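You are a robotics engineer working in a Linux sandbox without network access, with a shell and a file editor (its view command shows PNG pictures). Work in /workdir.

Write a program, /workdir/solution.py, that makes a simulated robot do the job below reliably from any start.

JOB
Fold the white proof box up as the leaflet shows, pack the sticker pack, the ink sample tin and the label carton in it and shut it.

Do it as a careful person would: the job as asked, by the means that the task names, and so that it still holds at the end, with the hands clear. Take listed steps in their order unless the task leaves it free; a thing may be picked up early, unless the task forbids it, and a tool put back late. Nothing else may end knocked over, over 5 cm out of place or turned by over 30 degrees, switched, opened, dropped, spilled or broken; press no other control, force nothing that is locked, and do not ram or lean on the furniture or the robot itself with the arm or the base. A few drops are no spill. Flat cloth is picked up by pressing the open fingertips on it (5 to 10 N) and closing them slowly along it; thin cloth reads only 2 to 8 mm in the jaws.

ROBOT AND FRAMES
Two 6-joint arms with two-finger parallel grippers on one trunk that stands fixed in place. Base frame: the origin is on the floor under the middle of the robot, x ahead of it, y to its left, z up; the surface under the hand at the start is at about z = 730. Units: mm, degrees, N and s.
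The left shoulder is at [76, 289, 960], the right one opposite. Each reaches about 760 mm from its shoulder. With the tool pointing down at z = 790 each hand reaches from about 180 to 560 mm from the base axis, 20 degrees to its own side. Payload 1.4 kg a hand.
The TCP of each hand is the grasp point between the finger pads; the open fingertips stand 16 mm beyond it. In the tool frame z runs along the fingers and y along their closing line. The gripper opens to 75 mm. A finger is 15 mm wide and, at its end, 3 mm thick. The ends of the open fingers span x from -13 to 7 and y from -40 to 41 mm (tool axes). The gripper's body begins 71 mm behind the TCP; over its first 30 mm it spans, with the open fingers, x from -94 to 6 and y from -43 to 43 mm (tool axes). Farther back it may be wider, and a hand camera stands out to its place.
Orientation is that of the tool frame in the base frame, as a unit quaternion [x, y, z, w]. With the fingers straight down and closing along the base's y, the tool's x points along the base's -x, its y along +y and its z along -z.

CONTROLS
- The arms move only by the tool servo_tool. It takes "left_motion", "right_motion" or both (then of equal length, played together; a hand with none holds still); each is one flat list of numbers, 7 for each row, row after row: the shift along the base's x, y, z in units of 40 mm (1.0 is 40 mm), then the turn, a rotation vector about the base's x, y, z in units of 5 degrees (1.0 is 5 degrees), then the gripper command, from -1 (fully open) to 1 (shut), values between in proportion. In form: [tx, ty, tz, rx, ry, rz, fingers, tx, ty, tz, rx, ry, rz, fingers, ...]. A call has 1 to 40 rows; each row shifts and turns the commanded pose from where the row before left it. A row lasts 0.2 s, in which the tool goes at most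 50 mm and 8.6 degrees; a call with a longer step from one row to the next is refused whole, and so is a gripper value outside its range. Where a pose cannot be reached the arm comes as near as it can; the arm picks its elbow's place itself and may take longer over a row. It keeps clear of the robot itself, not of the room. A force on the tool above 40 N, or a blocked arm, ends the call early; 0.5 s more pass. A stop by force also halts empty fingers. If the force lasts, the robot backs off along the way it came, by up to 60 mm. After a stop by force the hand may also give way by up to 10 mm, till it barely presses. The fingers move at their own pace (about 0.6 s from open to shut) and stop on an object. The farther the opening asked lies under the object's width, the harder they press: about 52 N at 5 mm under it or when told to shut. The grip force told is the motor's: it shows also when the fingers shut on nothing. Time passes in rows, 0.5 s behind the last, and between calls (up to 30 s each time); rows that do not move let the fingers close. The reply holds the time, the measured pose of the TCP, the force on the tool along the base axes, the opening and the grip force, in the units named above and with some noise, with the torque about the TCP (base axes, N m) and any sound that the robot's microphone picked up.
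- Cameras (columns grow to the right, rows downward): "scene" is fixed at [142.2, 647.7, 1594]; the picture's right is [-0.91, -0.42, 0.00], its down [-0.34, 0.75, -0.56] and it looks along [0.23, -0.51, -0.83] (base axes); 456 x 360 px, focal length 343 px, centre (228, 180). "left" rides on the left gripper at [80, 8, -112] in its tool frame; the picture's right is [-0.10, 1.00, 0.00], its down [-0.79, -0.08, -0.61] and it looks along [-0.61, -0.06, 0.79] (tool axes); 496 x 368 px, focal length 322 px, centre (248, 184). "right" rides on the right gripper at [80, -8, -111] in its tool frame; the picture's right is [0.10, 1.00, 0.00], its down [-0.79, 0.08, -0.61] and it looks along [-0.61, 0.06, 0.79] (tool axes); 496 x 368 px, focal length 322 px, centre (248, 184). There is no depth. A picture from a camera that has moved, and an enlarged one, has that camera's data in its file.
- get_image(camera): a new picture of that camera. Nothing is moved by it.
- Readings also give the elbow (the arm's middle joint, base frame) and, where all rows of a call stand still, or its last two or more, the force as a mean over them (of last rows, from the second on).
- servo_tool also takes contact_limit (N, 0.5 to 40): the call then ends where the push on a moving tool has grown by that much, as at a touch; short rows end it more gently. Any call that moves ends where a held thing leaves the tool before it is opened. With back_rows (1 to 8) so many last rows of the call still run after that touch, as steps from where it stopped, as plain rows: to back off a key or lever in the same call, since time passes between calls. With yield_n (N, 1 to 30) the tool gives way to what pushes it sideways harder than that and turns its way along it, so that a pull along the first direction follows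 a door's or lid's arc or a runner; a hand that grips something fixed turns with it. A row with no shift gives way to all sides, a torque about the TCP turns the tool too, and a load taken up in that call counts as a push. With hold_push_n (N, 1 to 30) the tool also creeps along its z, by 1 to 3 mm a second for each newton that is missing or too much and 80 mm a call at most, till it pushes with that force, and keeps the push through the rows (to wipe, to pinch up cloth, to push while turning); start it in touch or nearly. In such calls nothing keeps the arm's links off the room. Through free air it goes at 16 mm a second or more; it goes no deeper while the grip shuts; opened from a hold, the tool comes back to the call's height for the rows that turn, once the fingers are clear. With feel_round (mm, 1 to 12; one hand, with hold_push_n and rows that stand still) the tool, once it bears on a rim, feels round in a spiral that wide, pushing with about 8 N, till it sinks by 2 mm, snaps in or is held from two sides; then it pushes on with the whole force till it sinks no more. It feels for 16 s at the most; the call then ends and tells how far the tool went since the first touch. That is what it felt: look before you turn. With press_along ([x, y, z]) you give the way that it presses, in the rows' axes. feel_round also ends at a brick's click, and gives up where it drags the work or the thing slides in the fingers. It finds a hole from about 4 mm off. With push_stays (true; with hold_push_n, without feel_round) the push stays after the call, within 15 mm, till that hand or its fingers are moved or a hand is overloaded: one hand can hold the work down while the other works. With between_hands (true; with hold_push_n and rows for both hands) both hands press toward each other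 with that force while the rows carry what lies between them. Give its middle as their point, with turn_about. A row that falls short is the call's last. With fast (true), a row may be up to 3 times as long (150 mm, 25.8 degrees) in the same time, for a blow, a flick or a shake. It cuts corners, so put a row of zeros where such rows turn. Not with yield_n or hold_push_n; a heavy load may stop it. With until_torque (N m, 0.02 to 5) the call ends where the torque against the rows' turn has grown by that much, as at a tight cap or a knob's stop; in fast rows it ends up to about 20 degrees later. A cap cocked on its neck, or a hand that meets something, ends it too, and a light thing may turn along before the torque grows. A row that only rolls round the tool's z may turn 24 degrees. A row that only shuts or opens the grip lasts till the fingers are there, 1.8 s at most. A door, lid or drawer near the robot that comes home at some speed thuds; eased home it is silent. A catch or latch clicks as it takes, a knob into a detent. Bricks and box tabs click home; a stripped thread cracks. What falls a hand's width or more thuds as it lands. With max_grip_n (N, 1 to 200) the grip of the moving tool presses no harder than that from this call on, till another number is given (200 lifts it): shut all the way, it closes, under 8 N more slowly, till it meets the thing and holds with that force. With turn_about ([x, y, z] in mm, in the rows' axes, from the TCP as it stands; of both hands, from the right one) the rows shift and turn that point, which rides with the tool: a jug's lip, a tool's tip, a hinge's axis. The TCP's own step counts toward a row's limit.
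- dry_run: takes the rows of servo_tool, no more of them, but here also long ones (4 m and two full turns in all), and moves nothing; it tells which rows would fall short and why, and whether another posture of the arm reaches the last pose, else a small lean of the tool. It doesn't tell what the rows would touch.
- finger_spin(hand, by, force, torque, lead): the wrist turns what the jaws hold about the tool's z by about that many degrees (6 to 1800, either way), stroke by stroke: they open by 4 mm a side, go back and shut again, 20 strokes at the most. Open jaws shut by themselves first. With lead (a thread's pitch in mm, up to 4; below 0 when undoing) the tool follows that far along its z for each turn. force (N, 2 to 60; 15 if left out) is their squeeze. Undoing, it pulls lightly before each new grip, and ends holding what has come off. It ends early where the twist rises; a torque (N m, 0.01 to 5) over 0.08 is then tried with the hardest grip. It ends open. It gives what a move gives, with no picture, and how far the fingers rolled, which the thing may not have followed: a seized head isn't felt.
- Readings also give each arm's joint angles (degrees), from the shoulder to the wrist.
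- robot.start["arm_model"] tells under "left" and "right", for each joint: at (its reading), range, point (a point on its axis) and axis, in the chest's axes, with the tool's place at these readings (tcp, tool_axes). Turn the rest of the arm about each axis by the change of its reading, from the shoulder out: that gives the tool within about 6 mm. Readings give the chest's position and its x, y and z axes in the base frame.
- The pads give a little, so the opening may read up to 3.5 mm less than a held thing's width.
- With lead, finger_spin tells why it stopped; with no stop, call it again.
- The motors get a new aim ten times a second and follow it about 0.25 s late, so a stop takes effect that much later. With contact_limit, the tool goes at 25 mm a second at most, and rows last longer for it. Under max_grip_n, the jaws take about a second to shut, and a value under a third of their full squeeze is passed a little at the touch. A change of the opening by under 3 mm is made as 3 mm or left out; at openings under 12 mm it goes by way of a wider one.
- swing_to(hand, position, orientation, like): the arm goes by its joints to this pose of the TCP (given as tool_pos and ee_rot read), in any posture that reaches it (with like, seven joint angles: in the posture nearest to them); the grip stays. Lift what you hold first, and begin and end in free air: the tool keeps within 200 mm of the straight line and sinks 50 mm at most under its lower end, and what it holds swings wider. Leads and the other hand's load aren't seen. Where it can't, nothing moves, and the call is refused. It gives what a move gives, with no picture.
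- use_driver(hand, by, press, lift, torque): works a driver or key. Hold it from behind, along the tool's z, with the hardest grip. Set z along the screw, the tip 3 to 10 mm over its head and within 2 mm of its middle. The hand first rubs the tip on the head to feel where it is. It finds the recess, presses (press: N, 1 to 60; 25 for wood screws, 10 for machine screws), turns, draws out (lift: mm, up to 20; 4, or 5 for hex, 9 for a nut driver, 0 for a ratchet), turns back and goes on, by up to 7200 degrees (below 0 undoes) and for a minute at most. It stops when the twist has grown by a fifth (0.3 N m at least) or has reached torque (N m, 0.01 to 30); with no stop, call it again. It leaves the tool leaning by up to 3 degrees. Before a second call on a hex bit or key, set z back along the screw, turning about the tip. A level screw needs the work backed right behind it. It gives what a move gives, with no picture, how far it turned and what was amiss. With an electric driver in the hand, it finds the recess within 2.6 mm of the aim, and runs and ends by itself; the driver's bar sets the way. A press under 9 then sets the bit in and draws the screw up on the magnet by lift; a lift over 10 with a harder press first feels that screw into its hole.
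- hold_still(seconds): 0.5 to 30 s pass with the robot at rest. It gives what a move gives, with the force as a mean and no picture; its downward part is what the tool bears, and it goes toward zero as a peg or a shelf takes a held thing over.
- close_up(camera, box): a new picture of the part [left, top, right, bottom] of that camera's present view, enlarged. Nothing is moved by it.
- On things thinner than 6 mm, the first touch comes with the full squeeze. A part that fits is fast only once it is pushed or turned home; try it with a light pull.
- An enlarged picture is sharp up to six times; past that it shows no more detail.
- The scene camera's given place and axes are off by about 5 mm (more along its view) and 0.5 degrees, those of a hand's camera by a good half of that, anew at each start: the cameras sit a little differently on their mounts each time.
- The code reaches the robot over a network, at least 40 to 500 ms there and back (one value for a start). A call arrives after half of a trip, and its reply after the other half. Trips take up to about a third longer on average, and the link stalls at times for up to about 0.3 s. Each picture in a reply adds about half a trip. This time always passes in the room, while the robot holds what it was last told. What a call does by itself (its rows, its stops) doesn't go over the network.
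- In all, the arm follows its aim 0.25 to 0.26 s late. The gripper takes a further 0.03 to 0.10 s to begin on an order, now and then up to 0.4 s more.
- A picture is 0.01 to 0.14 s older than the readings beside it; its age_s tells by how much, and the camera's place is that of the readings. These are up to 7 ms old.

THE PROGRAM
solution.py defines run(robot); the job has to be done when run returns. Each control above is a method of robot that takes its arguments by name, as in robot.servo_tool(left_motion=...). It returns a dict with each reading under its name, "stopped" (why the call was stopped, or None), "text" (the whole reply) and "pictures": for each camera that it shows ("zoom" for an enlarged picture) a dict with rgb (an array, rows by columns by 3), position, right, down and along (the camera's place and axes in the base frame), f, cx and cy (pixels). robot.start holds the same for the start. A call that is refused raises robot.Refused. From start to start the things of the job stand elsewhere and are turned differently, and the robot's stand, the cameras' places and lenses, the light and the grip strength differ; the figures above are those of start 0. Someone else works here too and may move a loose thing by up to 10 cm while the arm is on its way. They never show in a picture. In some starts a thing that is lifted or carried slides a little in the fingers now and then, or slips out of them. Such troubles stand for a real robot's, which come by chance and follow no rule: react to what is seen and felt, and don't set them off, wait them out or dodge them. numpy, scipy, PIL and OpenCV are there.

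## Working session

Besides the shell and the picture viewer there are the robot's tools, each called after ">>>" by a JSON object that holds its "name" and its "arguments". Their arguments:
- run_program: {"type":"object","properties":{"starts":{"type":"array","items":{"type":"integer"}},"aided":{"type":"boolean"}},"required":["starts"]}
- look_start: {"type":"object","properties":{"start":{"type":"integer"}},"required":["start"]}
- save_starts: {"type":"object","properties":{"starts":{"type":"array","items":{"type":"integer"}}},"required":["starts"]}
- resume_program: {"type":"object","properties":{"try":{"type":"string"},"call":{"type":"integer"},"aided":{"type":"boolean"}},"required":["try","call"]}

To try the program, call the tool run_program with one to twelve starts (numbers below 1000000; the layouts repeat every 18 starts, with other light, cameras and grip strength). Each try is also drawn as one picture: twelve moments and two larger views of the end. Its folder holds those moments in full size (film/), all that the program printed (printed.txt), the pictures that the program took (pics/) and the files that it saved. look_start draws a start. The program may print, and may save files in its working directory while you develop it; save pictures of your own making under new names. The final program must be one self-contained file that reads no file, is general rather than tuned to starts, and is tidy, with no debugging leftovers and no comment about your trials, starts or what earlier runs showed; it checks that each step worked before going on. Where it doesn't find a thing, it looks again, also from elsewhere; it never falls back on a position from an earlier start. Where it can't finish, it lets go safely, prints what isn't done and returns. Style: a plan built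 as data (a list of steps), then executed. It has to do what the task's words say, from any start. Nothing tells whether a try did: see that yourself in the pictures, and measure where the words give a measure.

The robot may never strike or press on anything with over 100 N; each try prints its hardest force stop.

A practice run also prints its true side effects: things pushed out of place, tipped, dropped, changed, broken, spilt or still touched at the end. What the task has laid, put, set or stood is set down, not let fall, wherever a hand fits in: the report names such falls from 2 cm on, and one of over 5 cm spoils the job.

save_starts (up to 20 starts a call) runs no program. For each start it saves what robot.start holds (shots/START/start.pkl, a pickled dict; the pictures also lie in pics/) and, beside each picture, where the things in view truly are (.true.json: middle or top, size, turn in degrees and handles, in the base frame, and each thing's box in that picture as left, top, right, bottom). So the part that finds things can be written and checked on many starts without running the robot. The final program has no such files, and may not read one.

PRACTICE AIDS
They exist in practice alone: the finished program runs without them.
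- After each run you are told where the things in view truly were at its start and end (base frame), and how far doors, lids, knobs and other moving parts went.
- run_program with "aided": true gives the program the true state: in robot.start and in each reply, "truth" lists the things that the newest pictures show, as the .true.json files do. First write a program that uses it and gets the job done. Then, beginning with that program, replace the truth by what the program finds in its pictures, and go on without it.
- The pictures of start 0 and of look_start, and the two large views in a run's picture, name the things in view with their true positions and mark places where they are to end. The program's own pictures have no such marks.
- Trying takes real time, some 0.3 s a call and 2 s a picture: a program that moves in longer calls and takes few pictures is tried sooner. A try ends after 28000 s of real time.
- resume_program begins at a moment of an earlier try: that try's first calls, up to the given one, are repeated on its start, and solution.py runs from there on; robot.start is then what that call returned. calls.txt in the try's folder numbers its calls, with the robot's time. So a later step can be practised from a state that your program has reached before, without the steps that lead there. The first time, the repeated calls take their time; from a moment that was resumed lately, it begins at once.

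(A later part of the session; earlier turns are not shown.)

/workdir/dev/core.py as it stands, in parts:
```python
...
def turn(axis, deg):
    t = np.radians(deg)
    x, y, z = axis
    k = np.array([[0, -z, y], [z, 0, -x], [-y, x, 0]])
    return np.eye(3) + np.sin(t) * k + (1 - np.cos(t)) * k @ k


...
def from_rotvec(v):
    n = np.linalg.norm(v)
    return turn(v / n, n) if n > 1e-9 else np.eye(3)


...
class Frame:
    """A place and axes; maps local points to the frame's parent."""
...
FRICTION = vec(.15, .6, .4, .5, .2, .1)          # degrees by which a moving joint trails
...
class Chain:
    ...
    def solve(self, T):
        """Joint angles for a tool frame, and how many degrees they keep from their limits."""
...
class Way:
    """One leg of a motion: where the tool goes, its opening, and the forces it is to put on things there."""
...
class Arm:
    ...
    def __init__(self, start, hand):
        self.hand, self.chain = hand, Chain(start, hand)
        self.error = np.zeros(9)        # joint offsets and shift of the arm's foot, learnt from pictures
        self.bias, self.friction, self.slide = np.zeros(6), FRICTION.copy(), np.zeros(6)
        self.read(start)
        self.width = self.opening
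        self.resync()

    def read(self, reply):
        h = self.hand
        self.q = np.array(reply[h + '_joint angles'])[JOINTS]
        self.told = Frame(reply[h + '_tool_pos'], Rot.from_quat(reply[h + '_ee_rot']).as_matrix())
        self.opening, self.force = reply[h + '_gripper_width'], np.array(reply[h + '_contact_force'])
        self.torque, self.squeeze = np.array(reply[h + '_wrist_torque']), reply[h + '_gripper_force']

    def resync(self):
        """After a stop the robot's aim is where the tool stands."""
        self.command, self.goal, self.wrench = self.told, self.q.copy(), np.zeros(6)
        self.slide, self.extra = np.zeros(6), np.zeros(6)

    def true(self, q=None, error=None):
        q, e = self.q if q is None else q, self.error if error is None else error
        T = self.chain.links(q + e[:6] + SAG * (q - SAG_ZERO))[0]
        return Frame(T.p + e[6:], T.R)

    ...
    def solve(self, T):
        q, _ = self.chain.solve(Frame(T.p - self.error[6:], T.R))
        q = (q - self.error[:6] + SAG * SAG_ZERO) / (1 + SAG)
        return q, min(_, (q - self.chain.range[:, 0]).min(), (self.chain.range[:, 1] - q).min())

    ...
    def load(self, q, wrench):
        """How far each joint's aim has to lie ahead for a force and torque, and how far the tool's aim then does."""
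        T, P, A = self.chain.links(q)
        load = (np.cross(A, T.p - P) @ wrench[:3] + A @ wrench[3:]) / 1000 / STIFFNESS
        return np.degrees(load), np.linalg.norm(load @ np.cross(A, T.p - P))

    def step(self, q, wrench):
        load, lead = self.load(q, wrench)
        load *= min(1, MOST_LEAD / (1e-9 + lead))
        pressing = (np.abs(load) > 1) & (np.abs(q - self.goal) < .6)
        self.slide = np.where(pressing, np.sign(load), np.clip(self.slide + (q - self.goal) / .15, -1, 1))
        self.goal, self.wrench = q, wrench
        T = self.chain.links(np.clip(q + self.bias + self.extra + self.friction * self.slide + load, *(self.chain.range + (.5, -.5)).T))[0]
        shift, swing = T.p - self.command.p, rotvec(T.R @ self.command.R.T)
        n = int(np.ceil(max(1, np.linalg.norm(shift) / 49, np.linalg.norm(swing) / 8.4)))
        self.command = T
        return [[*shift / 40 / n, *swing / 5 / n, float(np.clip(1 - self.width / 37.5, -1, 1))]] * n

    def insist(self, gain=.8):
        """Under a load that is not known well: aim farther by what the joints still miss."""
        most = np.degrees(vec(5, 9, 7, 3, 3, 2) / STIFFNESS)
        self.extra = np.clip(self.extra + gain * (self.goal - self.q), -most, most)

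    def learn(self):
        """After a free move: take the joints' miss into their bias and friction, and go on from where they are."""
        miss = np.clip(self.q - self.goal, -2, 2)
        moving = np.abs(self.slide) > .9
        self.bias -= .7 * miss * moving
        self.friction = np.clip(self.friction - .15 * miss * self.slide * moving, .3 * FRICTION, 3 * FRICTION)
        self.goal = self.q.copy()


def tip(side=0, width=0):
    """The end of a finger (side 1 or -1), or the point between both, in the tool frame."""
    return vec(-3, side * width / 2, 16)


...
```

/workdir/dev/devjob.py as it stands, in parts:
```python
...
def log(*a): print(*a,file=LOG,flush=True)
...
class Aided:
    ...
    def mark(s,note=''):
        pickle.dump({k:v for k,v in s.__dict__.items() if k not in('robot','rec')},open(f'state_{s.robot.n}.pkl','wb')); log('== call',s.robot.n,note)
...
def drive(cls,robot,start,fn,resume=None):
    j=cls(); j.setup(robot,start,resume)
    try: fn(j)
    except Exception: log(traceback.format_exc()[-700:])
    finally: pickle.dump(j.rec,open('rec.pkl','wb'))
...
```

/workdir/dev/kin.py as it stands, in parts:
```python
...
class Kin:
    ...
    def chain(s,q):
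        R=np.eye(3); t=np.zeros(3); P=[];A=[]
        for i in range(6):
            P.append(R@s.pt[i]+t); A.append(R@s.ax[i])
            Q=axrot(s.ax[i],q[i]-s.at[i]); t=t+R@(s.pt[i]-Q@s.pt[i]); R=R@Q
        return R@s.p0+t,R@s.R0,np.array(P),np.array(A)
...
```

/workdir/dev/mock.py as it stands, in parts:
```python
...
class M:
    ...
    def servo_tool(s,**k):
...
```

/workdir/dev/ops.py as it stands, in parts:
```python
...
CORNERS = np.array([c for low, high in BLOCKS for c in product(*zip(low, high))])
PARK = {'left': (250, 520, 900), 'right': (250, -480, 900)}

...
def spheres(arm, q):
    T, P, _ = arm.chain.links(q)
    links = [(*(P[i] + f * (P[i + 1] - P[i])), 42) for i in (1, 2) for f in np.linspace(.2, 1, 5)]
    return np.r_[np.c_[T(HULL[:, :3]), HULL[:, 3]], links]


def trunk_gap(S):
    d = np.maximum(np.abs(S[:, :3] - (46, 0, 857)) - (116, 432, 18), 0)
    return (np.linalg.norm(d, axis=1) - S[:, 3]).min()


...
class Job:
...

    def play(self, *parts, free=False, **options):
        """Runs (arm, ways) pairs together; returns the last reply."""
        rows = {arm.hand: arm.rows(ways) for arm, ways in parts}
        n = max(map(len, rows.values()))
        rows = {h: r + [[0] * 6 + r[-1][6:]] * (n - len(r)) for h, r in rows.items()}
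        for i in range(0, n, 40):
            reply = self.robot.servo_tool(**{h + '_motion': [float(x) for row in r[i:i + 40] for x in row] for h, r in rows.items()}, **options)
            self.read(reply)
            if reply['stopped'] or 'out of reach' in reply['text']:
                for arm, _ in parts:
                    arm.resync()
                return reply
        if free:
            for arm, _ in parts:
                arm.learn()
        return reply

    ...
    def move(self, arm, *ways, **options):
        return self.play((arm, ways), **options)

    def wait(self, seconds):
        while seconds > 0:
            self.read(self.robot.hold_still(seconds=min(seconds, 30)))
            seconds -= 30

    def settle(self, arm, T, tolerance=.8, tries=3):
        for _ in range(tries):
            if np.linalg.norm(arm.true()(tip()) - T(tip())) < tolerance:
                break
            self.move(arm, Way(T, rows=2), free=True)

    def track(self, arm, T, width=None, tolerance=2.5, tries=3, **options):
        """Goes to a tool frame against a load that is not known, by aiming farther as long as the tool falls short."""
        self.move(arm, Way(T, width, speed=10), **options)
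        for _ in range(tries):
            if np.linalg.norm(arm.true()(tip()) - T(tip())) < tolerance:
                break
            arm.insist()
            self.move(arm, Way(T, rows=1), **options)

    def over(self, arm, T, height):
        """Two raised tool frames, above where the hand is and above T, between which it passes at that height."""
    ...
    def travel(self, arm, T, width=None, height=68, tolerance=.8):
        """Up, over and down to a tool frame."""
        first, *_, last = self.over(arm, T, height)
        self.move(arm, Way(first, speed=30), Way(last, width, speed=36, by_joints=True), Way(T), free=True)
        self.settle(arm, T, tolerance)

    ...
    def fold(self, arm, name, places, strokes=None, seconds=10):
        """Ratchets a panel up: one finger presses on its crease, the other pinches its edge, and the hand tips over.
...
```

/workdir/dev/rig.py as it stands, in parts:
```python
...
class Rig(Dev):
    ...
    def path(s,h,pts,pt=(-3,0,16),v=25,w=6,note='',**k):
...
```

```bash
cd /workdir; ls pics pics/* | head -30; ls runs | tail -8; ls runs/055_start13 runs/055_start13/pics; cat runs/055_start13/log.txt | cut -c1-220; cat dev/tail.sh dev/show.py dev/mock.py dev/vis.py dev/an.py
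```

```text
pics:
048_start13
049_start13
050_start13
051_start13
052_start13
053_start13
054_start13
055_start13
runs/055_start13:
calls.txt
film
film.png
log.txt
pics
printed.txt
rec.pkl
solution.py

runs/055_start13/pics:
346_left.json
346_left.png
351_zoom.json
351_zoom.png
354_zoom.json
354_zoom.png
356_zoom.json
356_zoom.png
363_zoom.json
363_zoom.png
366_zoom.json
366_zoom.png
368_zoom.json
368_zoom.png
370_zoom.json
370_zoom.png
372_zoom.json
372_zoom.png
374_zoom.json
374_zoom.png
377_zoom.json
377_zoom.png
379_zoom.json
379_zoom.png
above    [-9.1 20.8 18.9] tilt -3.0 w 57.0 sq 0.0 F [3.1 2.  0.5] M [-0.  1.  0.] lead [ 1.3  7.6 -0.2 -4.1  8.7  3.4] goal-q [0. 0. 0. 0. 0. 0.]
down     [-4.3 22.6  2.2] tilt -2.9 w 57.0 sq 0.1 F [-0.  -1.3  2.1] M [ 4. -5.  0.] lead [ 1.1  7.9 -0.3 -3.5  8.7  3.1] goal-q [-0.1  0.4 -0.9  0.4  0.1 -0.3]
  zoom 0 
6N       [ 1.9 25.3 -0.3] tilt -1.5 w 57.0 sq 0.1 F [-3.3 -1.3  3.3] M [  2. -10.  -1.] lead [ 1.2  9.   0.5 -0.6  7.8  3.4] goal-q [-0.   0.3 -0.9 -1.2  0.2 -0.1]
20N      [ 6.5 27.4 -2.6] tilt -0.8 w 56.6 sq 0.1 F [-2.7 -1.5 11.1] M [ -4. -25.  -5.] lead [ 1.3 11.5  1.8  2.9  4.7  4. ] goal-q [ 0.1  0.1 -1.3 -1.4  0.3  0.2]
  zoom 1 
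pinch    [ 5.7 27.3 -1.4] tilt -1.9 w 42.6 sq 9.2 F [ 0.  -0.4 16.4] M [-11.  16.  -2.] lead [ 1.8 11.6  1.2  0.   3.8  3.5] goal-q [ 0.2  0.3 -1.3 -0.7  1.   0.5]
  zoom 2 
above    [-19.4 -21.9   6.9] tilt -4.9 w 57.6 sq 0.0 F [0.1 0.2 1.5] M [-1.  1. -4.] lead [ 0.3  6.4 -3.   3.   7.3  2.5] goal-q [0. 0. 0. 0. 0. 0.]
down     [  2.6 -17.7  -0.4] tilt -0.6 w 57.6 sq 0.4 F [-5.4 -1.8  1.7] M [ 2.  1. -3.] lead [ 0.4  6.2 -3.7  2.5  7.3  2.5] goal-q [ 0.1 -0.3  0.   2.8  0.2  0. ]
  zoom 3 
6N       [  2.9 -18.3  -1.4] tilt -0.5 w 57.3 sq 0.1 F [-0.7 -0.7  8.2] M [ 5. 25.  6.] lead [ 0.4  8.1 -2.6  2.2  6.1  2.4] goal-q [ 0.1 -0.3  0.1  2.7  0.4  0. ]
20N      [  0.  -18.7  -5.1] tilt -0.7 w 57.3 sq 0.1 F [ 3.  -0.7 21.7] M [-1. 68.  3.] lead [ 0.4 12.6 -0.7  2.4  2.7  2.3] goal-q [ 0.1 -0.2 -1.1  3.7  0.3 -0.1]
  zoom 4 
pinch    [ -3.5 -19.2  -5.9] tilt -3.3 w 33.6 sq 14.5 F [ 1.9 -0.3 20.5] M [ 4. 23. -1.] lead [ 0.1 13.2  0.1  7.3  2.4  2.8] goal-q [ 0.1 -0.4 -1.3  1.5 -0.3 -0.2]
  zoom 5 
t-1      [  0.8 -18.6  -2.4] tilt 0.7 w 28.2 sq 0.0 F [ 3.1  0.4 11.5] M [13. 19. -1.] lead [ 0.2  9.5 -0.4  5.9  3.6  2.7] goal-q [ 0.1  0.1 -1.3  2.9  0.2 -0.4]
  zoom 6 
       right lid wing 0.0 [392.1 185.1  -6.6]
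t3       [  0.6 -18.7  -2.4] tilt 4.5 w 28.2 sq 0.1 F [ 4.5 -0.2 11.8] M [11. 19.  3.] lead [0.2 9.1 0.3 7.3 4.1 3.1] goal-q [ 0.2 -0.3 -0.7  2.5  0.3 -0.8]
  zoom 7 
       right lid wing 0.0 [392.1 185.1  -6.6]
t8       [  0.2 -19.2  -2.6] tilt 9.5 w 27.8 sq 0.1 F [5.2 0.7 9.4] M [ 6. 16.  0.] lead [0.2 8.7 0.1 9.3 4.8 3.3] goal-q [ 0.2 -0.4 -0.9  2.7  0.4 -0.9]
  zoom 8 
       right lid wing 0.0 [392.1 185.1  -6.6]
t14      [ -0.5 -19.2  -2.3] tilt 15.2 w 27.8 sq 0.1 F [6.6 1.7 4.7] M [5. 6. 4.] lead [ 0.2  7.8  0.  10.6  5.6  3.4] goal-q [ 0.2 -0.6 -0.7  2.5  0.3 -1. ]
  zoom 9 
       right lid wing 0.0 [392.1 185.1  -6.6]
t20      [ -6.  -20.6  -2.7] tilt 20.0 w 27.8 sq 0.1 F [5.4 0.3 6.8] M [8. 5. 3.] lead [ 0.4  7.3 -0.1 10.2  6.5  3.5] goal-q [ 0.3 -0.6 -0.6  1.1  0.6 -1. ]
  zoom 10 
       right lid wing 0.0 [392.2 185.1  -6.3]
cd /workdir; R=$(ls -dt runs/* | head -1); echo $R; cut -c1-${W:-200} $R/log.txt | tail -n ${N:-200}; tail -n 5 $R/printed.txt | cut -c1-300; python3 dev/show.py $R $1
import sys; sys.path.insert(0,'/workdir/dev')
from an import *
import os
run=sorted(glob.glob('/workdir/runs/*'),key=os.path.getmtime)[-1] if len(sys.argv)<2 or sys.argv[1]=='-' else sys.argv[1]
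rec=pickle.load(open(run+'/rec.pkl','rb'))
idx=eval(sys.argv[2]) if len(sys.argv)>2 else range(len(rec))
ims=[]
for i in idx:
    im=rec[i]['pic']['rgb'].copy(); cv2.putText(im,str(i),(4,24),0,.9,(255,255,0),2); ims.append(im)
n=len(ims); cols=3 if n<=6 else 4 if n<=16 else 5
sheet(ims,cols,scale=min(1,(1300 if n>6 else 1490)/(496*cols)))
import sys,os,pickle,json,runpy; sys.path.insert(0,'/workdir/dev')
from core import *
s=int(sys.argv[1]); st=pickle.load(open(f'/workdir/shots/{s}/start.pkl','rb'))
th={}
for c in ['scene','left','right']:
    for t in json.load(open(f'/workdir/shots/{s}/pics/000_{c}.true.json'))['things']: th[t['name']]=t
st['truth']=list(th.values())
os.chdir('/tmp')
import devjob
JOB=[]
_s=devjob.Aided.setup
def setup(j,*a):
    _s(j,*a); r=j.robot.r; r.c={h:x.command for h,x in j.arms.items()}; r.w={h:x.opening for h,x in j.arms.items()}; r.arms=j.arms; r.j=j
devjob.Aided.setup=setup
class M:
    start=st
    def __init__(s): s.K={h:Chain(st,h) for h in('left','right')}
    def servo_tool(s,**k):
        out=dict(stopped=None,text='',time=0)
        for h in s.K:
            for r in np.reshape(k.get(h+'_motion',[]),(-1,7)):
                assert np.linalg.norm(r[:3])*40<=50 and np.linalg.norm(r[3:6])*5<=8.6,r
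                T=s.c[h]; s.c[h]=Frame(T.p+r[:3]*40,from_rotvec(r[3:6]*5)@T.R); s.w[h]=37.5*(1-r[6])
            q=s.arms[h].goal; T=s.K[h].links(q)[0]
            out.update({h+'_tool_pos':T.p,h+'_ee_rot':Rot.from_matrix(T.R).as_quat(),h+'_joint angles':np.insert(q,2,0),h+'_contact_force':[0,0,0],h+'_gripper_width':max(s.w[h],60 if 'max_grip_n' in k and k['max_grip_n']<25 else s.w[h]),h+'_wrist_torque':[0,0,0],h+'_gripper_force':0})
        return out
    def get_image(s,camera):
        if hasattr(s,"j") and s.j.box.pose[1]<100: s.j.box.pose=vec(385,220,-5)
        if hasattr(s,"j") and s.j.robot.n>25: s.j.box.angle.update({"left side":80,"right side":80})
        return dict(pictures={camera:st['pictures'][camera]},truth=[])
    def dry_run(s,**k): return dict(text='',stopped=None)
    def hold_still(s,seconds): return s.servo_tool()
    def close_up(s,camera,box): return s.get_image(camera)
runpy.run_path('/workdir/solution.py')['run'](M()); print(''.join(l for l in open('/tmp/log.txt') if not l.startswith(('    ','  pic')) or 'File' in l)[-2500:])
import numpy as np, cv2
from scipy.spatial.transform import Rotation as Rot
HALF=[(0,-189.4),(32.3,-189.4),(34,-192.6),(65,-192.6),(66.7,-189.4),(85,-189.4),(88,-136.5),(91.4,-136.5),(91.4,-84),(93.4,-84),(93.4,-141.7),(127.8,-141.7),(138.6,-121),(138.6,-83.3),(140.1,-83.3),(140.1,83.3),(138.6,83.3),(138.6,120),(128.3,140),(93.4,140),(93.4,84),(91,84),(91,136.6),(87,136.6),(87,142),(95,144.7),(103,150.4),(113,162),(121,173.5),(128,188),(128,275.7),(87.5,291.3),(87,298.6),(82,299),(69.3,340.2),(0,340.2)]
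SLOT=[(31.5,-81.3),(31.5,-76.7),(68,-76.7),(68,-81.3),(31.5,-81.3)]
def flat_edges(step=5):
    P=[];N=[]
    for poly in (HALF,SLOT):
        poly=np.array(poly,float)
        for a,b in zip(poly[:-1],poly[1:]):
            L=np.linalg.norm(b-a)
            if L<7: continue
            n=max(1,int(L/step)); t=(b-a)/L
            for k in range(n):
                x=a+(b-a)*(k+.5)/n
                for m in (1,-1):
                    P.append([m*x[0],x[1],3]); N.append([m*t[1],-t[0],0])
    return np.array(P),np.array(N)
def camR(p):
    return Rot.from_matrix(np.array([p['right'],p['down'],p['along']]).T).as_matrix()
def pix(p,C,R,X):
    d=(X-C)@R
    return np.stack([p['cx']-.5+p['f']*d[...,0]/d[...,2],p['cy']-.5+p['f']*d[...,1]/d[...,2]],-1),d[...,2]
def samp(im,q):
    return cv2.remap(im,q[...,0].astype(np.float32),q[...,1].astype(np.float32),cv2.INTER_LINEAR,borderMode=cv2.BORDER_CONSTANT,borderValue=0)
def prep(p,hand=True):
    g=p['rgb'].astype(np.float32).min(2)
    hi=np.percentile(g,90)
    dark=(cv2.GaussianBlur(g,(0,0),1.5)<0.42*hi).astype(np.uint8)
    dark=cv2.dilate(cv2.morphologyEx(dark,cv2.MORPH_OPEN,np.ones((9,9),np.uint8)),np.ones((13,13),np.uint8))
    L=np.log(cv2.GaussianBlur(g,(0,0),.8)+10)
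    gx=cv2.Sobel(L,cv2.CV_32F,1,0)/8; gy=cv2.Sobel(L,cv2.CV_32F,0,1)/8
    ok=(1-dark).astype(np.float32); ok[:2]=0; ok[-2:]=0; ok[:,:2]=0; ok[:,-2:]=0
    return gx*ok,gy*ok,ok
def fit_cam(p,X,N,coarse=50,sig=(15,4),C=None,R=None):
    """camera pose from known edges"""
    gx,gy,ok=prep(p); C0=np.array(p['position'],float) if C is None else C; R0=camR(p) if R is None else R
    T=np.cross([0,0,1],N)
    def model(th):
        C=C0+th[:3]; R=R0@Rot.from_rotvec(np.radians(th[3:])).as_matrix()
        q,z=pix(p,C,R,X); q2,_=pix(p,C,R,X+T); t=q2-q; n=np.stack([-t[:,1],t[:,0]],1); n/=np.linalg.norm(n,axis=1)[:,None]
        q3,_=pix(p,C,R,X+N); n*=np.sign(((q3-q)*n).sum(1))[:,None]
        q[z<20]=-1000
        return q,n,C,R
    def run(th,rngs):
        for rng in rngs:
            q,n,_,_=model(th); s=np.arange(-rng,rng+.1,.5)
            Q=q[:,None]+n[:,None]*s[None,:,None]
            a,b=samp(gx,Q),samp(gy,Q); g=-(a*n[:,:1]+b*n[:,1:]); g=g-np.abs(a*n[:,1:]-b*n[:,:1])
            k=np.argmax(np.minimum(g,.05+.2*g)*(1-.3*(s/rng)**2),1); k=np.clip(k,1,len(s)-2); i=np.arange(len(k))
            gm=g[i,k]; den=2*gm-g[i,k-1]-g[i,k+1]
            off=s[k]+.25*np.clip((g[i,k+1]-g[i,k-1])/np.maximum(den,1e-6),-1,1)
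            w0=np.clip((gm-.01)/.03,0,1); tgt=q+n*off[:,None]
            for it in range(3):
                q,_,_,_=model(th); r=((tgt-q)*n).sum(1)
                Jm=np.stack([((model(th+.01*e)[0]-q)*n).sum(1)/.01 for e in np.eye(6)],1)
                w=w0/(1+(r/max(.5,rng/4))**2)**2/1.0
                Pm=np.diag([sig[0]**-2.]*3+[sig[1]**-2.]*3)
                H=Jm.T@(Jm*w[:,None])+Pm
                th=th+np.linalg.solve(H,Jm.T@(w*r)-Pm@th)
        return th,(w0*(np.abs(r)<1)).sum(),H,r,w0
    cands=[]
    if coarse:
        m=np.hypot(gx,gy)+1e-6; k=np.minimum(m,.04)/m
        bx,by=cv2.GaussianBlur(gx*k,(0,0),2.5),cv2.GaussianBlur(gy*k,(0,0),2.5)
        g=np.arange(-7,7.1,.7)
        for rz in np.arange(-6,6.1,2):
          for dz in (-10,0,10):
            for rx in g:
                th=np.array([[0,0,dz,rx,ry,rz] for ry in g])
                q0,n,_,_=model(th[len(g)//2])
                Rs=R0@Rot.from_rotvec(np.radians(th[:,3:])).as_matrix()
                d=np.einsum('nj,kji->kni',X[::2]-C0-[0,0,dz],Rs); Q=np.stack([p['cx']+p['f']*d[...,0]/d[...,2],p['cy']+p['f']*d[...,1]/d[...,2]],-1); Q[d[...,2]<20]=-100
                sc=-(samp(bx,Q)*n[::2,0]+samp(by,Q)*n[::2,1]).sum(1)
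                j=sc.argmax(); cands.append((sc[j],th[j]))
        cands.sort(key=lambda c:-c[0]); cands=[c[1] for c in cands[:4]]
    else: cands=[np.zeros(6)]
    best=max((run(th,(10,8,6,4,3,2,2)) for th in cands),key=lambda o:o[1])
    th,cnt,H,r,w0=best
    q,n,C,R=model(th); vis=samp(ok,q[:,None])[:,0]>.5
    return dict(C=C,R=R,cnt=cnt,vis=vis.sum(),H=H,q=q,r=r,w=w0,th=th)
import numpy as np, cv2, pickle, json, glob
from scipy.spatial.transform import Rotation as Rot
from PIL import Image
np.set_printoptions(precision=1,suppress=True,linewidth=200)
def rz(a): a=np.radians(a); return np.array([[np.cos(a),-np.sin(a),0],[np.sin(a),np.cos(a),0],[0,0,1]])
def proj(p,X):
    d=np.asarray(X,float)-p['position']; z=d@p['along']
    return np.stack([p['cx']+p['f']*(d@p['right'])/z,p['cy']+p['f']*(d@p['down'])/z],-1)
def rect(p,o,yaw,ur,vr,s,z=733):
    u=np.arange(ur[0],ur[1],1/s); v=np.arange(vr[0],vr[1],1/s)
    U,V=np.meshgrid(u,v,indexing='ij')
    X=np.stack([U,V,0*U],-1)@rz(yaw).T+[o[0],o[1],z]
    q=proj(p,X).astype(np.float32)-0.5
    return cv2.remap(p['rgb'],q[...,0],q[...,1],cv2.INTER_CUBIC)
def sheet(ims,cols,path='/tmp/m.png',scale=1):
    h=max(i.shape[0] for i in ims); w=max(i.shape[1] for i in ims)
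    W=np.zeros((h*((len(ims)+cols-1)//cols),w*cols,3),np.uint8)
    for k,i in enumerate(ims): W[(k//cols)*h:(k//cols)*h+i.shape[0],(k%cols)*w:(k%cols)*w+i.shape[1]]=i[...,:3]
    if scale!=1: W=cv2.resize(W,None,fx=scale,fy=scale,interpolation=cv2.INTER_AREA if scale<1 else cv2.INTER_CUBIC)
    Image.fromarray(W).save(path)
def boxpose(truth):
    th={t['name']:t for t in truth}; b=th['white proof box']
    loc={'left side':(-116.6,0),'right side':(116.6,0),'front wall':(0,-112),'back wall':(0,111.8),'inner wall':(0,-168.2),'wall top':(0,-140.2),'left front ear':(-116.5,-112.6),'right front ear':(116.5,-112.6),'left back ear':(-116.5,111.1),'right back ear':(116.5,111.1),'lid':(0,218)}
    A=[(0,0)];B=[b['centre'][:2]]
    for k,v in loc.items():
        t=th.get('white proof box '+k)
        if t and abs(t['centre'][2]-731)<1.5: A.append(v);B.append(t['centre'][:2])
    if len(A)<3: return np.r_[b['centre'][:2],730],b['yaw']
    A=np.array(A)@[1,1j];B=np.array(B)@[1,1j]; a=np.angle(((B-B.mean())*np.conj(A-A.mean())).sum()); o=B.mean()-A.mean()*np.exp(1j*a)
    return np.array([o.real,o.imag,730]),np.degrees(a)ls: cannot access 'pics/*': No such file or directory
```

View /workdir/start0/pics/000_scene.png

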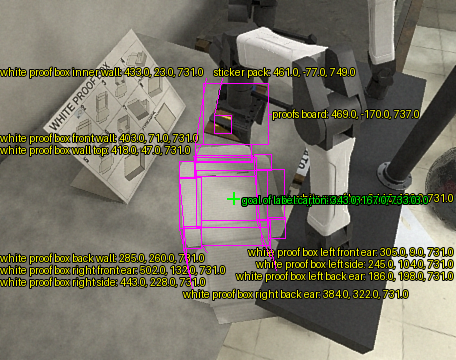

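```bash
cd /workdir; cat > /tmp/b.py <<'E'
import sys,glob,pickle,re,os
sys.path.insert(0,'dev')
from core import *
np.set_printoptions(precision=1,suppress=True,linewidth=200)
for f in sorted(glob.glob('runs/04[2-9]*/state_*.pkl')+glob.glob('runs/05*/state_*.pkl'),key=lambda f:(f[:8],int(re.findall(r'(\d+)\.pkl',f)[0]))):
    d=pickle.load(open(f,'rb'))
    print(f[5:],*[ (h[0],a.bias,getattr(a,'extra',None)) for h,a in d['arms'].items()])
E
python3 /tmp/b.py | sed 's/array//g'; grep -h '!!' runs/04[2-9]*/log.txt runs/05*/log.txt | cut -c1-260
```

```text
042_start13/state_11.pkl ('l', ([ 0. ,  0.2, -0.2,  0.2,  0.1,  0. ]), None) ('r', ([ 0. ,  0.1, -0.2, -0. , -0.1, -0.1]), None)
042_start13/state_32.pkl ('l', ([ 0.3,  0.2, -0.1, -0. ,  0.2,  0.3]), None) ('r', ([ 0. ,  0.1, -0.2, -0. , -0.1, -0.1]), None)
043_start13/state_40.pkl ('l', ([ 0.2,  0. ,  0. , -0.2,  0.2,  0.1]), None) ('r', ([ 0. ,  0.1, -0.2, -0. , -0.1, -0.1]), None)
043_start13/state_72.pkl ('l', ([ 0.6, -1.3,  0.9, -0.3,  1.1,  0.5]), None) ('r', ([ 0. ,  0.1, -0.2, -0. , -0.1, -0.1]), None)
044_start13/state_31.pkl ('l', ([ 0.3,  0.2, -0.1, -0. ,  0.2,  0.3]), ([0., 0., 0., 0., 0., 0.])) ('r', ([ 0. ,  0.1, -0.2, -0. , -0.1, -0.1]), ([0., 0., 0., 0., 0., 0.]))
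044_start13/state_55.pkl ('l', ([ 0.3,  0.5, -0.7,  0.4,  0.1,  0.1]), ([0., 0., 0., 0., 0., 0.])) ('r', ([ 0. ,  0.1, -0.2, -0. , -0.1, -0.1]), ([0., 0., 0., 0., 0., 0.]))
044_start13/state_68.pkl ('l', ([-0.4,  0.2, -2.4,  3.1, -0.1, -0.2]), ([0., 0., 0., 0., 0., 0.])) ('r', ([ 0. ,  0.1, -0.2, -0. , -0.1, -0.1]), ([0., 0., 0., 0., 0., 0.]))
044_start13/state_97.pkl ('l', ([-0. , -0.7, -0.6,  0.6,  0.6,  0.1]), ([0., 0., 0., 0., 0., 0.])) ('r', ([-0.7, -0.5,  0.4, -0.4, -0.5, -0.5]), ([0., 0., 0., 0., 0., 0.]))
044_start13/state_132.pkl ('l', ([-0.5,  0.2, -2.2,  2. , -0.7, -0.3]), ([0., 0., 0., 0., 0., 0.])) ('r', ([-0.2, -0.5,  0.7, -0.6, -0.3,  0. ]), ([0., 0., 0., 0., 0., 0.]))
045_start13/state_139.pkl ('l', ([ 0.3, -1.9, -1.2,  1.4,  0.8,  1.2]), ([0., 0., 0., 0., 0., 0.])) ('r', ([ 0.3,  0. ,  0.1, -0.8, -0.4,  0.2]), ([0., 0., 0., 0., 0., 0.]))
045_start13/state_192.pkl ('l', ([ 0.3, -1.9, -1.2,  1.4,  0.8,  1.2]), ([0., 0., 0., 0., 0., 0.])) ('r', ([-0.2, -0.2, -0. , -0.1,  0.6,  0. ]), ([0., 0., 0., 0., 0., 0.]))
046_start13/state_140.pkl ('l', ([ 0.2, -1.8, -1.1,  1.3,  0.7,  1.1]), ([0., 0., 0., 0., 0., 0.])) ('r', ([ 0.3,  0. ,  0.1, -0.8, -0.4,  0.2]), ([0., 0., 0., 0., 0., 0.]))
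047_start13/state_170.pkl ('l', ([ 0.4, -0.4, -1.6,  1.9,  0.7,  1. ]), ([0., 0., 0., 0., 0., 0.])) ('r', ([-0.2, -0.1,  0. , -0.5,  0.5, -0.1]), ([0., 0., 0., 0., 0., 0.]))
047_start13/state_175.pkl ('l', ([ 0.4, -0.4, -1.6,  1.9,  0.7,  1. ]), ([0., 0., 0., 0., 0., 0.])) ('r', ([-0.2, -0.1,  0. , -0.5,  0.5, -0.1]), ([0., 0., 0., 0., 0., 0.]))
048_start13/state_208.pkl ('l', ([ 0.7, -0.4, -1.9,  2.1,  1. ,  1.2]), ([0., 0., 0., 0., 0., 0.])) ('r', ([-0.2, -0.1,  0. , -0.5,  0.5, -0.1]), ([ 0.5, -0.9,  0.3, -0.8, -1.6,  0.4]))
048_start13/state_213.pkl ('l', ([ 0.7, -0.4, -1.9,  2.1,  1. ,  1.2]), ([0., 0., 0., 0., 0., 0.])) ('r', ([-0.2, -0.1,  0. , -0.5,  0.5, -0.1]), ([ 0., -0.,  0., -0., -0.,  0.]))
049_start13/state_206.pkl ('l', ([ 0.2, -1.8, -1.1,  1.3,  0.7,  1.1]), ([0., 0., 0., 0., 0., 0.])) ('r', ([-0.3, -0.2, -0. , -0.3,  0.5,  0. ]), ([ 0.8, -1.9,  0.8, -0.2, -0.9,  0. ]))
049_start13/state_232.pkl ('l', ([-0. ,  3.2, -0.3,  3.1,  1.3,  0.1]), ([0., 0., 0., 0., 0., 0.])) ('r', ([-0.3, -0.2, -0. , -0.3,  0.5,  0. ]), ([ 0.8, -1.9,  0.8, -0.2, -0.9,  0. ]))
050_start13/state_68.pkl ('l', ([-0.3, -0.1, -2.2,  3. , -0. , -0.1]), ([0., 0., 0., 0., 0., 0.])) ('r', ([ 0. ,  0.1, -0.2, -0. , -0.1, -0.1]), ([0., 0., 0., 0., 0., 0.]))
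050_start13/state_79.pkl ('l', ([-0.3, -0.3, -1.6,  3.1, -0.1, -0.2]), ([0., 0., 0., 0., 0., 0.])) ('r', ([ 0. ,  0.1, -0.2, -0. , -0.1, -0.1]), ([0., 0., 0., 0., 0., 0.]))
051_start13/state_217.pkl ('l', ([ 0. ,  3.3, -0.9,  3.7,  2. , -1. ]), ([0., 0., 0., 0., 0., 0.])) ('r', ([-0.3, -0.2, -0. , -0.3,  0.5,  0. ]), ([ 0., -0.,  0., -0., -0.,  0.]))
051_start13/state_241.pkl ('l', ([ 0. ,  3.3, -0.9,  3.7,  2. , -1. ]), ([0., 0., 0., 0., 0., 0.])) ('r', ([-0.3, -0.2, -0. , -0.3,  0.5,  0. ]), ([ 0., -0.,  0., -0., -0.,  0.]))
052_start13/state_248.pkl ('l', ([-2.7,  6.1, -3.3,  2.9,  2.2, -1.7]), ([0., 0., 0., 0., 0., 0.])) ('r', ([-0. , -0.5, -0.8,  1.1, -0.9,  0.8]), ([ 0., -0.,  0., -0., -0.,  0.]))
052_start13/state_271.pkl ('l', ([-3. ,  7.2, -7.4,  6.5,  1.4, -1.5]), ([0., 0., 0., 0., 0., 0.])) ('r', ([-0. , -0.5, -0.8,  1.1, -0.9,  0.8]), ([ 0., -0.,  0., -0., -0.,  0.]))
052_start13/state_284.pkl ('l', ([-0.3,  7. , -1.8,  0.9,  6.7,  1.9]), ([0., 0., 0., 0., 0., 0.])) ('r', ([-0. , -0.5, -0.8,  1.1, -0.9,  0.8]), ([ 0., -0.,  0., -0., -0.,  0.]))
052_start13/state_313.pkl ('l', ([ 1.9,  1.4, -2.7,  1.9,  2.9,  2.2]), ([0., 0., 0., 0., 0., 0.])) ('r', ([-0. , -0.5, -0.8,  1.1, -0.9,  0.8]), ([ 0., -0.,  0., -0., -0.,  0.]))
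053_start13/state_278.pkl ('l', ([-3. ,  7.2, -7.4,  6.5,  1.4, -1.5]), ([0., 0., 0., 0., 0., 0.])) ('r', ([-0.3,  1. , -4.2,  3.1, -2.4,  0.7]), ([ 0., -0.,  0., -0., -0.,  0.]))
054_start13/state_293.pkl ('l', ([ 0.1,  4.2, -1.8,  0.9,  5.6,  2.2]), ([0., 0., 0., 0., 0., 0.])) ('r', ([-0.3,  1. , -4.2,  3.1, -2.4,  0.7]), ([ 0., -0.,  0., -0., -0.,  0.]))
054_start13/state_342.pkl ('l', ([-2.3,  6.7, -4.7,  3.5,  4.5, -0.3]), ([0., 0., 0., 0., 0., 0.])) ('r', ([ 0. ,  0.4, -2.8,  2.6, -2.4,  1. ]), ([ 0., -0.,  0., -0., -0.,  0.]))
  !! 25 stopped in row 3 (left hand): the force on the tool passed its limit at 40 N (the readings are from after the stop); the commanded pose is now the measured one stopped in row 3 (left hand): the force on the tool passed its limit at 40 N (the readings a
  !! 26 stopped in row 8 (left hand): the force on the tool passed its limit at 40 N (the readings are from after the stop); the commanded pose is now the measured one stopped in row 8 (left hand): the force on the tool passed its limit at 40 N (the readings a
  !! 46 stopped in row 5 (left hand): the force on the tool passed its limit at 40 N (the readings are from after the stop); the commanded pose is now the measured one stopped in row 5 (left hand): the force on the tool passed its limit at 40 N (the readings a
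  !! 48 stopped in row 6 (left hand): the force on the tool passed its limit at 40 N (the readings are from after the stop); the commanded pose is now the measured one
  !! 102 the left forearm leant on something, up to 8 N
  !! 183 right hand out of reach, approached as far as the arm can: row 1 (row 1: the arm would meet the other arm; short by 7.0 mm and 3.0 degrees)
  !! 185 right hand out of reach, approached as far as the arm can: row 1 (row 1: the arm would meet the other arm; short by 7.0 mm and 2.0 degrees)
  !! 186 right hand out of reach, approached as far as the arm can: row 1 (row 1: the arm would meet the other arm; short by 4.0 mm and 1.0 degrees)
  !! 188 right hand out of reach, approached as far as the arm can: row 1 (row 1: the arm would meet the other arm; short by 5.0 mm and 1.0 degrees)
  !! 190 right hand out of reach, approached as far as the arm can: row 1 (row 1: the arm would meet the other arm; short by 4.0 mm and 1.0 degrees)
  !! 169 stopped in row 2 (right hand): the held thing left the tool; the commanded pose is now the measured one
  !! 201 stopped in row 1 (right hand): the held thing left the tool; the commanded pose is now the measured one
  !! 192 right hand out of reach, approached as far as the arm can: row 1 (row 1: the arm would meet the robot's body; short by 4.0 mm and 1.0 degrees)
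  !! 197 stopped in row 1 (right hand): the held thing left the tool; the commanded pose is now the measured one
  !! 222 left hand out of reach, approached as far as the arm can: row 2 (row 2: the arm would meet the other arm; short by 11.0 mm and 1.0 degrees)
  !! 225 left hand out of reach, approached as far as the arm can: row 1 (row 1: the arm would meet the other arm; short by 39.0 mm and 7.0 degrees)
  !! 228 left hand out of reach, approached as far as the arm can: row 1 (row 1: the arm would meet the other arm; short by 37.0 mm and 7.0 degrees)
  !! 233 left hand out of reach, approached as far as the arm can: row 1 (row 1: the arm would meet the other arm; short by 28.0 mm and 6.0 degrees)
  !! 230 heard: click, click
  !! 301 stopped in row 12 (left hand): the arm was blocked (hand on something outside); the commanded pose is now the measured one
  !! 303 stopped in row 8 (left hand): the force on the tool passed its limit at 43 N (the readings are from after the stop); the commanded pose is now the measured one
  !! 304 stopped in row 12 (left hand): the arm was blocked (hand on something outside); the commanded pose is now the measured one
  !! 305 stopped in row 7 (left hand): the arm was blocked (hand on something outside); the commanded pose is now the measured one
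  !! 306 stopped in row 6 (left hand): the arm was blocked (hand on something outside); the commanded pose is now the measured one
  !! 307 stopped in row 7 (left hand): the arm was blocked (hand on something outside); the commanded pose is now the measured one
```

```bash
cd /workdir; cat > solution.py <<'E'
import sys
sys.path.insert(0,'/workdir/dev')
from devjob import *
def run(robot): drive(J,robot,13,go,('052_start13',248))
def sync(j,arm):
    T=arm.told
    r=j.robot.swing_to(hand=arm.hand,position=list(map(float,T.p)),orientation=list(map(float,Rot.from_matrix(T.R).as_quat())))
    j.read(r); arm.resync(); arm.command=T; arm.bias[:]=0; arm.friction=FRICTION.copy()
def off(arm,note): log(note,'aim-q',arm.chain.solve(arm.command)[0]-arm.q,'q',arm.q,'cmd',arm.command.p,'told',arm.told.p)
def raw(j,arm,d,n=1):
    r=j.robot.servo_tool(**{arm.hand+'_motion':[*map(float,np.array(d)/40),0,0,0,-1]*n}); j.read(r); arm.command=Frame(arm.command.p+n*np.array(d),arm.command.R)
def go(j):
    L,R=j.arms['left'],j.arms['right']
    off(L,'before'); sync(j,L); off(L,'synced'); sync(j,R)
    raw(j,L,(0,0,20)); off(L,'up'); raw(j,L,(0,0,-20)); off(L,'down')
    raw(j,L,(0,45,0),12); off(L,'far'); raw(j,L,(0,-45,0),3); off(L,'back3'); raw(j,L,(0,-45,0),6); off(L,'back9')
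    sync(j,L); off(L,'synced')
    rng=np.random.default_rng(0); data=[]
    while len(data)<50:
        T=Frame((rng.uniform(250,560),rng.uniform(100,500),rng.uniform(860,950)),from_rotvec(np.r_[rng.uniform(-45,45,2),0])@turn(Z,rng.uniform(-110,110))@np.diag([-1.,1,-1]))
        q,m=L.solve(T)
        if m<5 or trunk_gap(spheres(L,q))<30: continue
        q0=L.q.copy()
        j.move(L,Way(T,by_joints=True,speed=36)); a=L.q.copy(); j.wait(1); b=L.q.copy()
        data.append(dict(q0=q0,aim=L.chain.solve(L.command)[0],goal=L.goal.copy(),slide=L.slide.copy(),a=a,b=b,F=L.force,M=L.torque))
    pickle.dump(data,open('data.pkl','wb'))
E
```

```text
(no output)
```

>>> {"name": "resume_program", "arguments": {"try": "052_start13", "call": 248, "aided": true}}

```text
start 13: the program ran to its end; ended at 727 s after 108 calls; force stops 0; side effects: none; picture: runs/056_start13/film.png
truly, at the start (base frame, mm): white proof box middle [362.0, 59.0, 731.0], turned -11.0 degrees; sticker pack middle [306.0, -268.0, 749.0], turned -82.0 degrees; white proof box inside top [362.0, 61.0, 733.0], turned -11.0 degrees; ink sample tin middle [394.0, -265.0, 753.0], turned -85.0 degrees; label carton middle [483.0, -249.0, 752.0], turned -89.0 degrees; white proof box left side middle [247.0, 81.0, 731.0], turned to 0.0 degrees (shut 90.0, open 0.0); proofs board middle [398.0, -260.0, 737.0], turned -85.0 degrees; white proof box left front ear middle [226.0, -29.0, 731.0], turned to -0.0 degrees (shut 90.0, open 0.0); white proof box front wall middle [340.0, -51.0, 731.0], turned to -0.0 degrees (shut 90.0, open 0.0); white proof box inner wall middle [330.0, -106.0, 731.0], turned to -0.0 degrees (shut 90.0, open 0.0); white proof box wall top middle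 [335.0, -79.0, 731.0], turned to -0.0 degrees (shut 90.0, open 0.0); white proof box left back ear middle [269.0, 190.0, 731.0], turned to 0.0 degrees (shut 90.0, open 0.0); white proof box back wall middle [383.0, 169.0, 731.0], turned to -0.0 degrees (shut 90.0, open 0.0); white proof box right side middle [476.0, 37.0, 731.0], turned to 0.0 degrees (shut 90.0, open 0.0); white proof box right front ear middle [455.0, -74.0, 731.0], turned to -0.0 degrees (shut 90.0, open 0.0); white proof box right back ear middle [497.0, 146.0, 731.0], turned to 0.0 degrees (shut 90.0, open 0.0)
truly, at the end (base frame, mm): white proof box middle [368.0, 177.0, 731.0], turned -8.0 degrees; sticker pack middle [306.0, -268.0, 749.0], turned -82.0 degrees; white proof box inside top [368.0, 178.0, 733.0], turned -8.0 degrees; ink sample tin middle [394.0, -265.0, 753.0], turned -85.0 degrees; label carton middle [483.0, -249.0, 752.0], turned -89.0 degrees; white proof box left back ear middle [316.0, 271.0, 757.0], turned to 83.6 degrees (shut 90.0, open 0.0); white proof box left lid wing middle [293.0, 411.0, 732.0], turned to 0.1 degrees (shut 90.0, open 0.0); white proof box left side middle [277.0, 190.0, 757.0], turned to 89.4 degrees (shut 90.0, open 0.0); white proof box back wall middle [383.0, 287.0, 731.0], turned to -0.0 degrees (shut 90.0, open 0.0); white proof box lid middle [398.0, 393.0, 731.0], turned to 0.0 degrees (shut 90.0, open 0.0); white proof box right back ear middle [443.0, 255.0, 757.0], turned to 81.0 degrees (shut 90.0, open 0.0); white proof box wall top middle [356.0, 94.0, 782.0], turned to 89.9 degrees (shut 90.0, open 0.0); white proof box right side middle [458.0, 164.0, 757.0], turned to 89.4 degrees (shut 90.0, open 0.0); white proof box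 inner wall middle [356.0, 98.0, 757.0], turned to 89.2 degrees (shut 90.0, open 0.0); white proof box right lid wing middle [504.0, 381.0, 732.0], turned to 0.3 degrees (shut 90.0, open 0.0); white proof box front wall middle [355.0, 91.0, 757.0], turned to 89.4 degrees (shut 90.0, open 0.0)
truly, parts that move: white proof box left side turns from 90 (shut) to 0 (open) degrees: 0 at the start, 0 to 89.4 on the way, 89.4 at the end; white proof box left front ear turns from 90 (shut) to 0 (open) degrees: -0 at the start, -0 to 89.9 on the way, 89.6 at the end; white proof box front wall turns from 90 (shut) to 0 (open) degrees: -0 at the start, -0 to 90.5 on the way, 89.4 at the end; white proof box inner wall turns from 90 (shut) to 0 (open) degrees: -0 at the start, -0 to 89.2 on the way, 89.2 at the end; white proof box wall top turns from 90 (shut) to 0 (open) degrees: -0 at the start, -0 to 91.5 on the way, 89.9 at the end; white proof box left back ear turns from 90 (shut) to 0 (open) degrees: 0 at the start, 0 to 83.6 on the way, 83.6 at the end; white proof box back wall turns from 90 (shut) to 0 (open) degrees: -0 at the start, -0 to -0 on the way, -0 at the end; white proof box right side turns from 90 (shut) to 0 (open) degrees: 0 at the start, 0 to 89.4 on the way, 89.4 at the end
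```

```bash
cd /workdir; R=$(ls -dt runs/* | head -1); cut -c1-250 $R/log.txt; python3 - <<E
import pickle,numpy as np
np.set_printoptions(precision=1,suppress=True,linewidth=200)
D=pickle.load(open('$R/data.pkl','rb'))
for d in D[:14]: print(d['goal'],d['goal']-d['a'],d['b']-d['a'])
E=np.array([d['goal']-d['a'] for d in D]); print(E.mean(0),E.std(0),np.abs(E).max(0))
E
```

```text
before aim-q [-3.5  8.3 -3.9  2.4  1.9 -1.8] q [-42.6  11.1 108.4  58.5  88.1 -43.6] cmd [241.1 533.8 885.5] told [256.9 514.8 908.6]
synced aim-q [ 0.  -0.1  0.1 -0.1 -0.1  0. ] q [-42.6  11.1 108.4  58.5  88.2 -43.6] cmd [256.9 514.8 908.6] told [256.8 515.  908.6]
up aim-q [ 0.  -0.4 -0.3 -0.1  0.   0. ] q [-42.6  10.4 105.3  62.9  88.1 -43.6] cmd [256.9 514.8 928.6] told [255.7 513.3 925.4]
down aim-q [ 0.   0.3  0.6 -0.4  0.   0. ] q [-42.6  10.7 107.9  58.8  88.1 -43.6] cmd [256.9 514.8 908.6] told [258.2 516.  912.4]
  !! 253 the left forearm leant on something, up to 27 N stopped in row 5 (left hand): the arm was blocked; the commanded pose is now the measured one
far aim-q [-19.8  48.1 -69.7  17.6  -0.9 -18.4] q [-53.1  27.9  83.4  71.7  88.2 -55.5] cmd [ 256.9 1054.8  908.6] told [249.  603.4 920.3]
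back3 aim-q [-31.8  66.  -96.8  28.1  -0.5 -30.2] q [-37.6   7.4 110.5  63.7  87.9 -40.2] cmd [256.9 919.8 908.6] told [250.9 475.  919.9]
back9 aim-q [-77.   37.  -45.9   8.1   0.3 -75.5] q [ 20.7  -3.3 122.5  59.9  87.4  18.2] cmd [256.9 649.8 908.6] told [248.8 205.7 916.3]
synced aim-q [ 0.   0.1 -0.1  0.1  0.2  0. ] q [ 20.7  -3.3 122.5  59.9  87.2  18.2] cmd [248.8 205.7 916.3] told [248.5 205.3 916.4]
[-12.9  37.   97.   69.9  60.4  13.6] [-0.  -0.4  0.4 -0.1 -0.2 -0.3] [ 0.   0.1  0.   0.1 -0.2 -0.1]
[ 16.   48.6  64.   74.  107.4 -24. ] [-0.1 -0.2  0.2 -0.5  0.  -0.2] [0. 0. 0. 0. 0. 0.]
[ 23.   21.5 101.9  44.  130.5  46.3] [-0.1 -0.1  0.1  0.   0.1  0.1] [-0.1  0.   0.   0.   0.  -0.1]
[ 48.3  20.9 110.   52.1 124.7 -48.5] [ 0.1  0.  -0.2 -0.  -0.1 -0.1] [0. 0. 0. 0. 0. 0.]
[ 21.    9.9 118.4  35.6 101.9  57.6] [ 0.  -0.1 -0.3  0.2 -0.2  0.5] [-0.1  0.   0.1 -0.1 -0.3  0.2]
[ -5.  -12.6 139.4   8.3 121.5  32.8] [-0.1 -0.1 -0.1  0.6 -0.1 -0. ] [0.  0.  0.  0.  0.  0.1]
[-17.7  -2.4 124.4  45.4 115.8 -78.7] [-0.1 -0.4 -0.  -0.3 -0.1 -0.3] [ 0.   0.  -0.1  0.   0.   0. ]
[-26.5  44.9  62.3  65.   89.8  68.9] [-0.1  0.1 -0.2 -0.2 -0.2  0.2] [ 0.   0.  -0.1  0.   0.   0. ]
[ 17.   -5.9 119.2  46.  100.3 -41.4] [-0.1  0.5 -0.7  0.6  0.1 -0.5] [0. 0. 0. 0. 0. 0.]
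[-22.3  12.9 117.6  28.7 112.4  46.8] [ 0.3 -0.1  0.   0.3  0.2  0.3] [0. 0. 0. 0. 0. 0.]
[ 20.7 -23.2 148.2  39.2 108.6  63.1] [ 0.2 -0.1  0.4 -0.5 -0.1  0.1] [ 0.1 -0.3  0.2  0.  -0.1  0. ]
[ 5.5 49.5 48.7 63.  51.1 -3.6] [ 0.   0.2 -0.3 -0.1 -0.2 -0.4] [ 0.   0.  -0.1  0.   0.   0. ]
[-44.7  30.8  81.8  63.2  62.2  36.5] [ 0.4  0.  -0.1 -0.8  0.1  0.3] [0.  0.1 0.  0.  0.  0. ]
[ 17.8  47.7  74.7  52.9 136.3 -53. ] [-0.1 -0.   0.1  0.3  0.2 -0.6] [0.1 0.  0.  0.  0.  0. ]
[ 0.1 -0.1 -0.1  0.2 -0.   0. ] [0.2 0.2 0.3 0.4 0.2 0.3] [0.9 0.6 1.1 1.2 0.8 0.9]
```

```bash
cd /workdir; python3 - <<'E'
import re
s=open('dev/core.py').read()
s=s.replace("self.bias, self.friction, self.slide = np.zeros(6), FRICTION.copy(), np.zeros(6)\n        ","")
s=s.replace("q + self.bias + self.extra + self.friction * self.slide + load","q + self.extra + FRICTION * self.slide + load")
a=s.index("    def learn(self):"); b=s.index("def tip(")
s=s[:a].rstrip()+"\n\n\n"+s[b:]
open('dev/core.py','w').write(s)
s=open('dev/ops.py').read()
s=s.replace("if reply['stopped'] or 'out of reach' in reply['text']:","if 'the commanded pose is now the measured one' in reply['text']:")
s=s.replace("""        if free:
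            for arm, _ in parts:
                arm.learn()
""","")
s=s.replace(", free=False","").replace(", free=True","")
s=s.replace("""            self.move(arm, Way(T, rows=2))

    def track""","""            arm.insist()
            self.move(arm, Way(T, rows=1))

    def track""")
s=s.replace("""        first, *_, last = self.over(arm, T, height)
""","""        first, *_, last = self.over(arm, T, height)
        arm.extra[:] = 0
""")
s=s.replace("(250, 520, 900)","(290, 480, 900)")
open('dev/ops.py','w').write(s)
open('dev/devjob.py','a').write('''
def sync(j,arm):
    T=arm.told
    r=j.robot.swing_to(hand=arm.hand,position=list(map(float,T.p)),orientation=list(map(float,Rot.from_matrix(T.R).as_quat())))
    j.read(r); arm.resync(); arm.command=T
def off(arm,note): log(note,'aim-q',arm.chain.solve(arm.command)[0]-arm.q)
''')
s=open('dev/mock.py').read()
s=s.replace("    def dry_run","    def swing_to(s,**k): return s.servo_tool()\n    def dry_run")
open('dev/mock.py','w').write(s)
E
cat > solution.py <<'E'
import sys
sys.path.insert(0,'/workdir/dev')
from devjob import *
def run(robot): drive(J,robot,13,go,('052_start13',248))
def go(j):
    L,R=j.arms['left'],j.arms['right']
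    sync(j,L); sync(j,R)
    T=R.true()
    for d in ((45,0,0),(-45,0,0)):
        j.read(j.robot.servo_tool(right_motion=[*map(float,np.array(d)/40),0,0,0,-1]*12))
    off(R,'after out of reach'); sync(j,R)
    j.mark()
    j.fold(L,'right lid wing',(-20,0,20)); j.mark()
    j.fold(L,'left lid wing',(-20,0,20)); j.mark()
E
python3 dev/mock.py 13 | grep -v dry
```

```text
after out of reach aim-q [-0.  0. -0.  0. -0. -0.]
== call 253 
   choose 12 left (0, -1, 52)
== call 292 
   choose 1.5 left (20, -1, 52)
== call 331 
```

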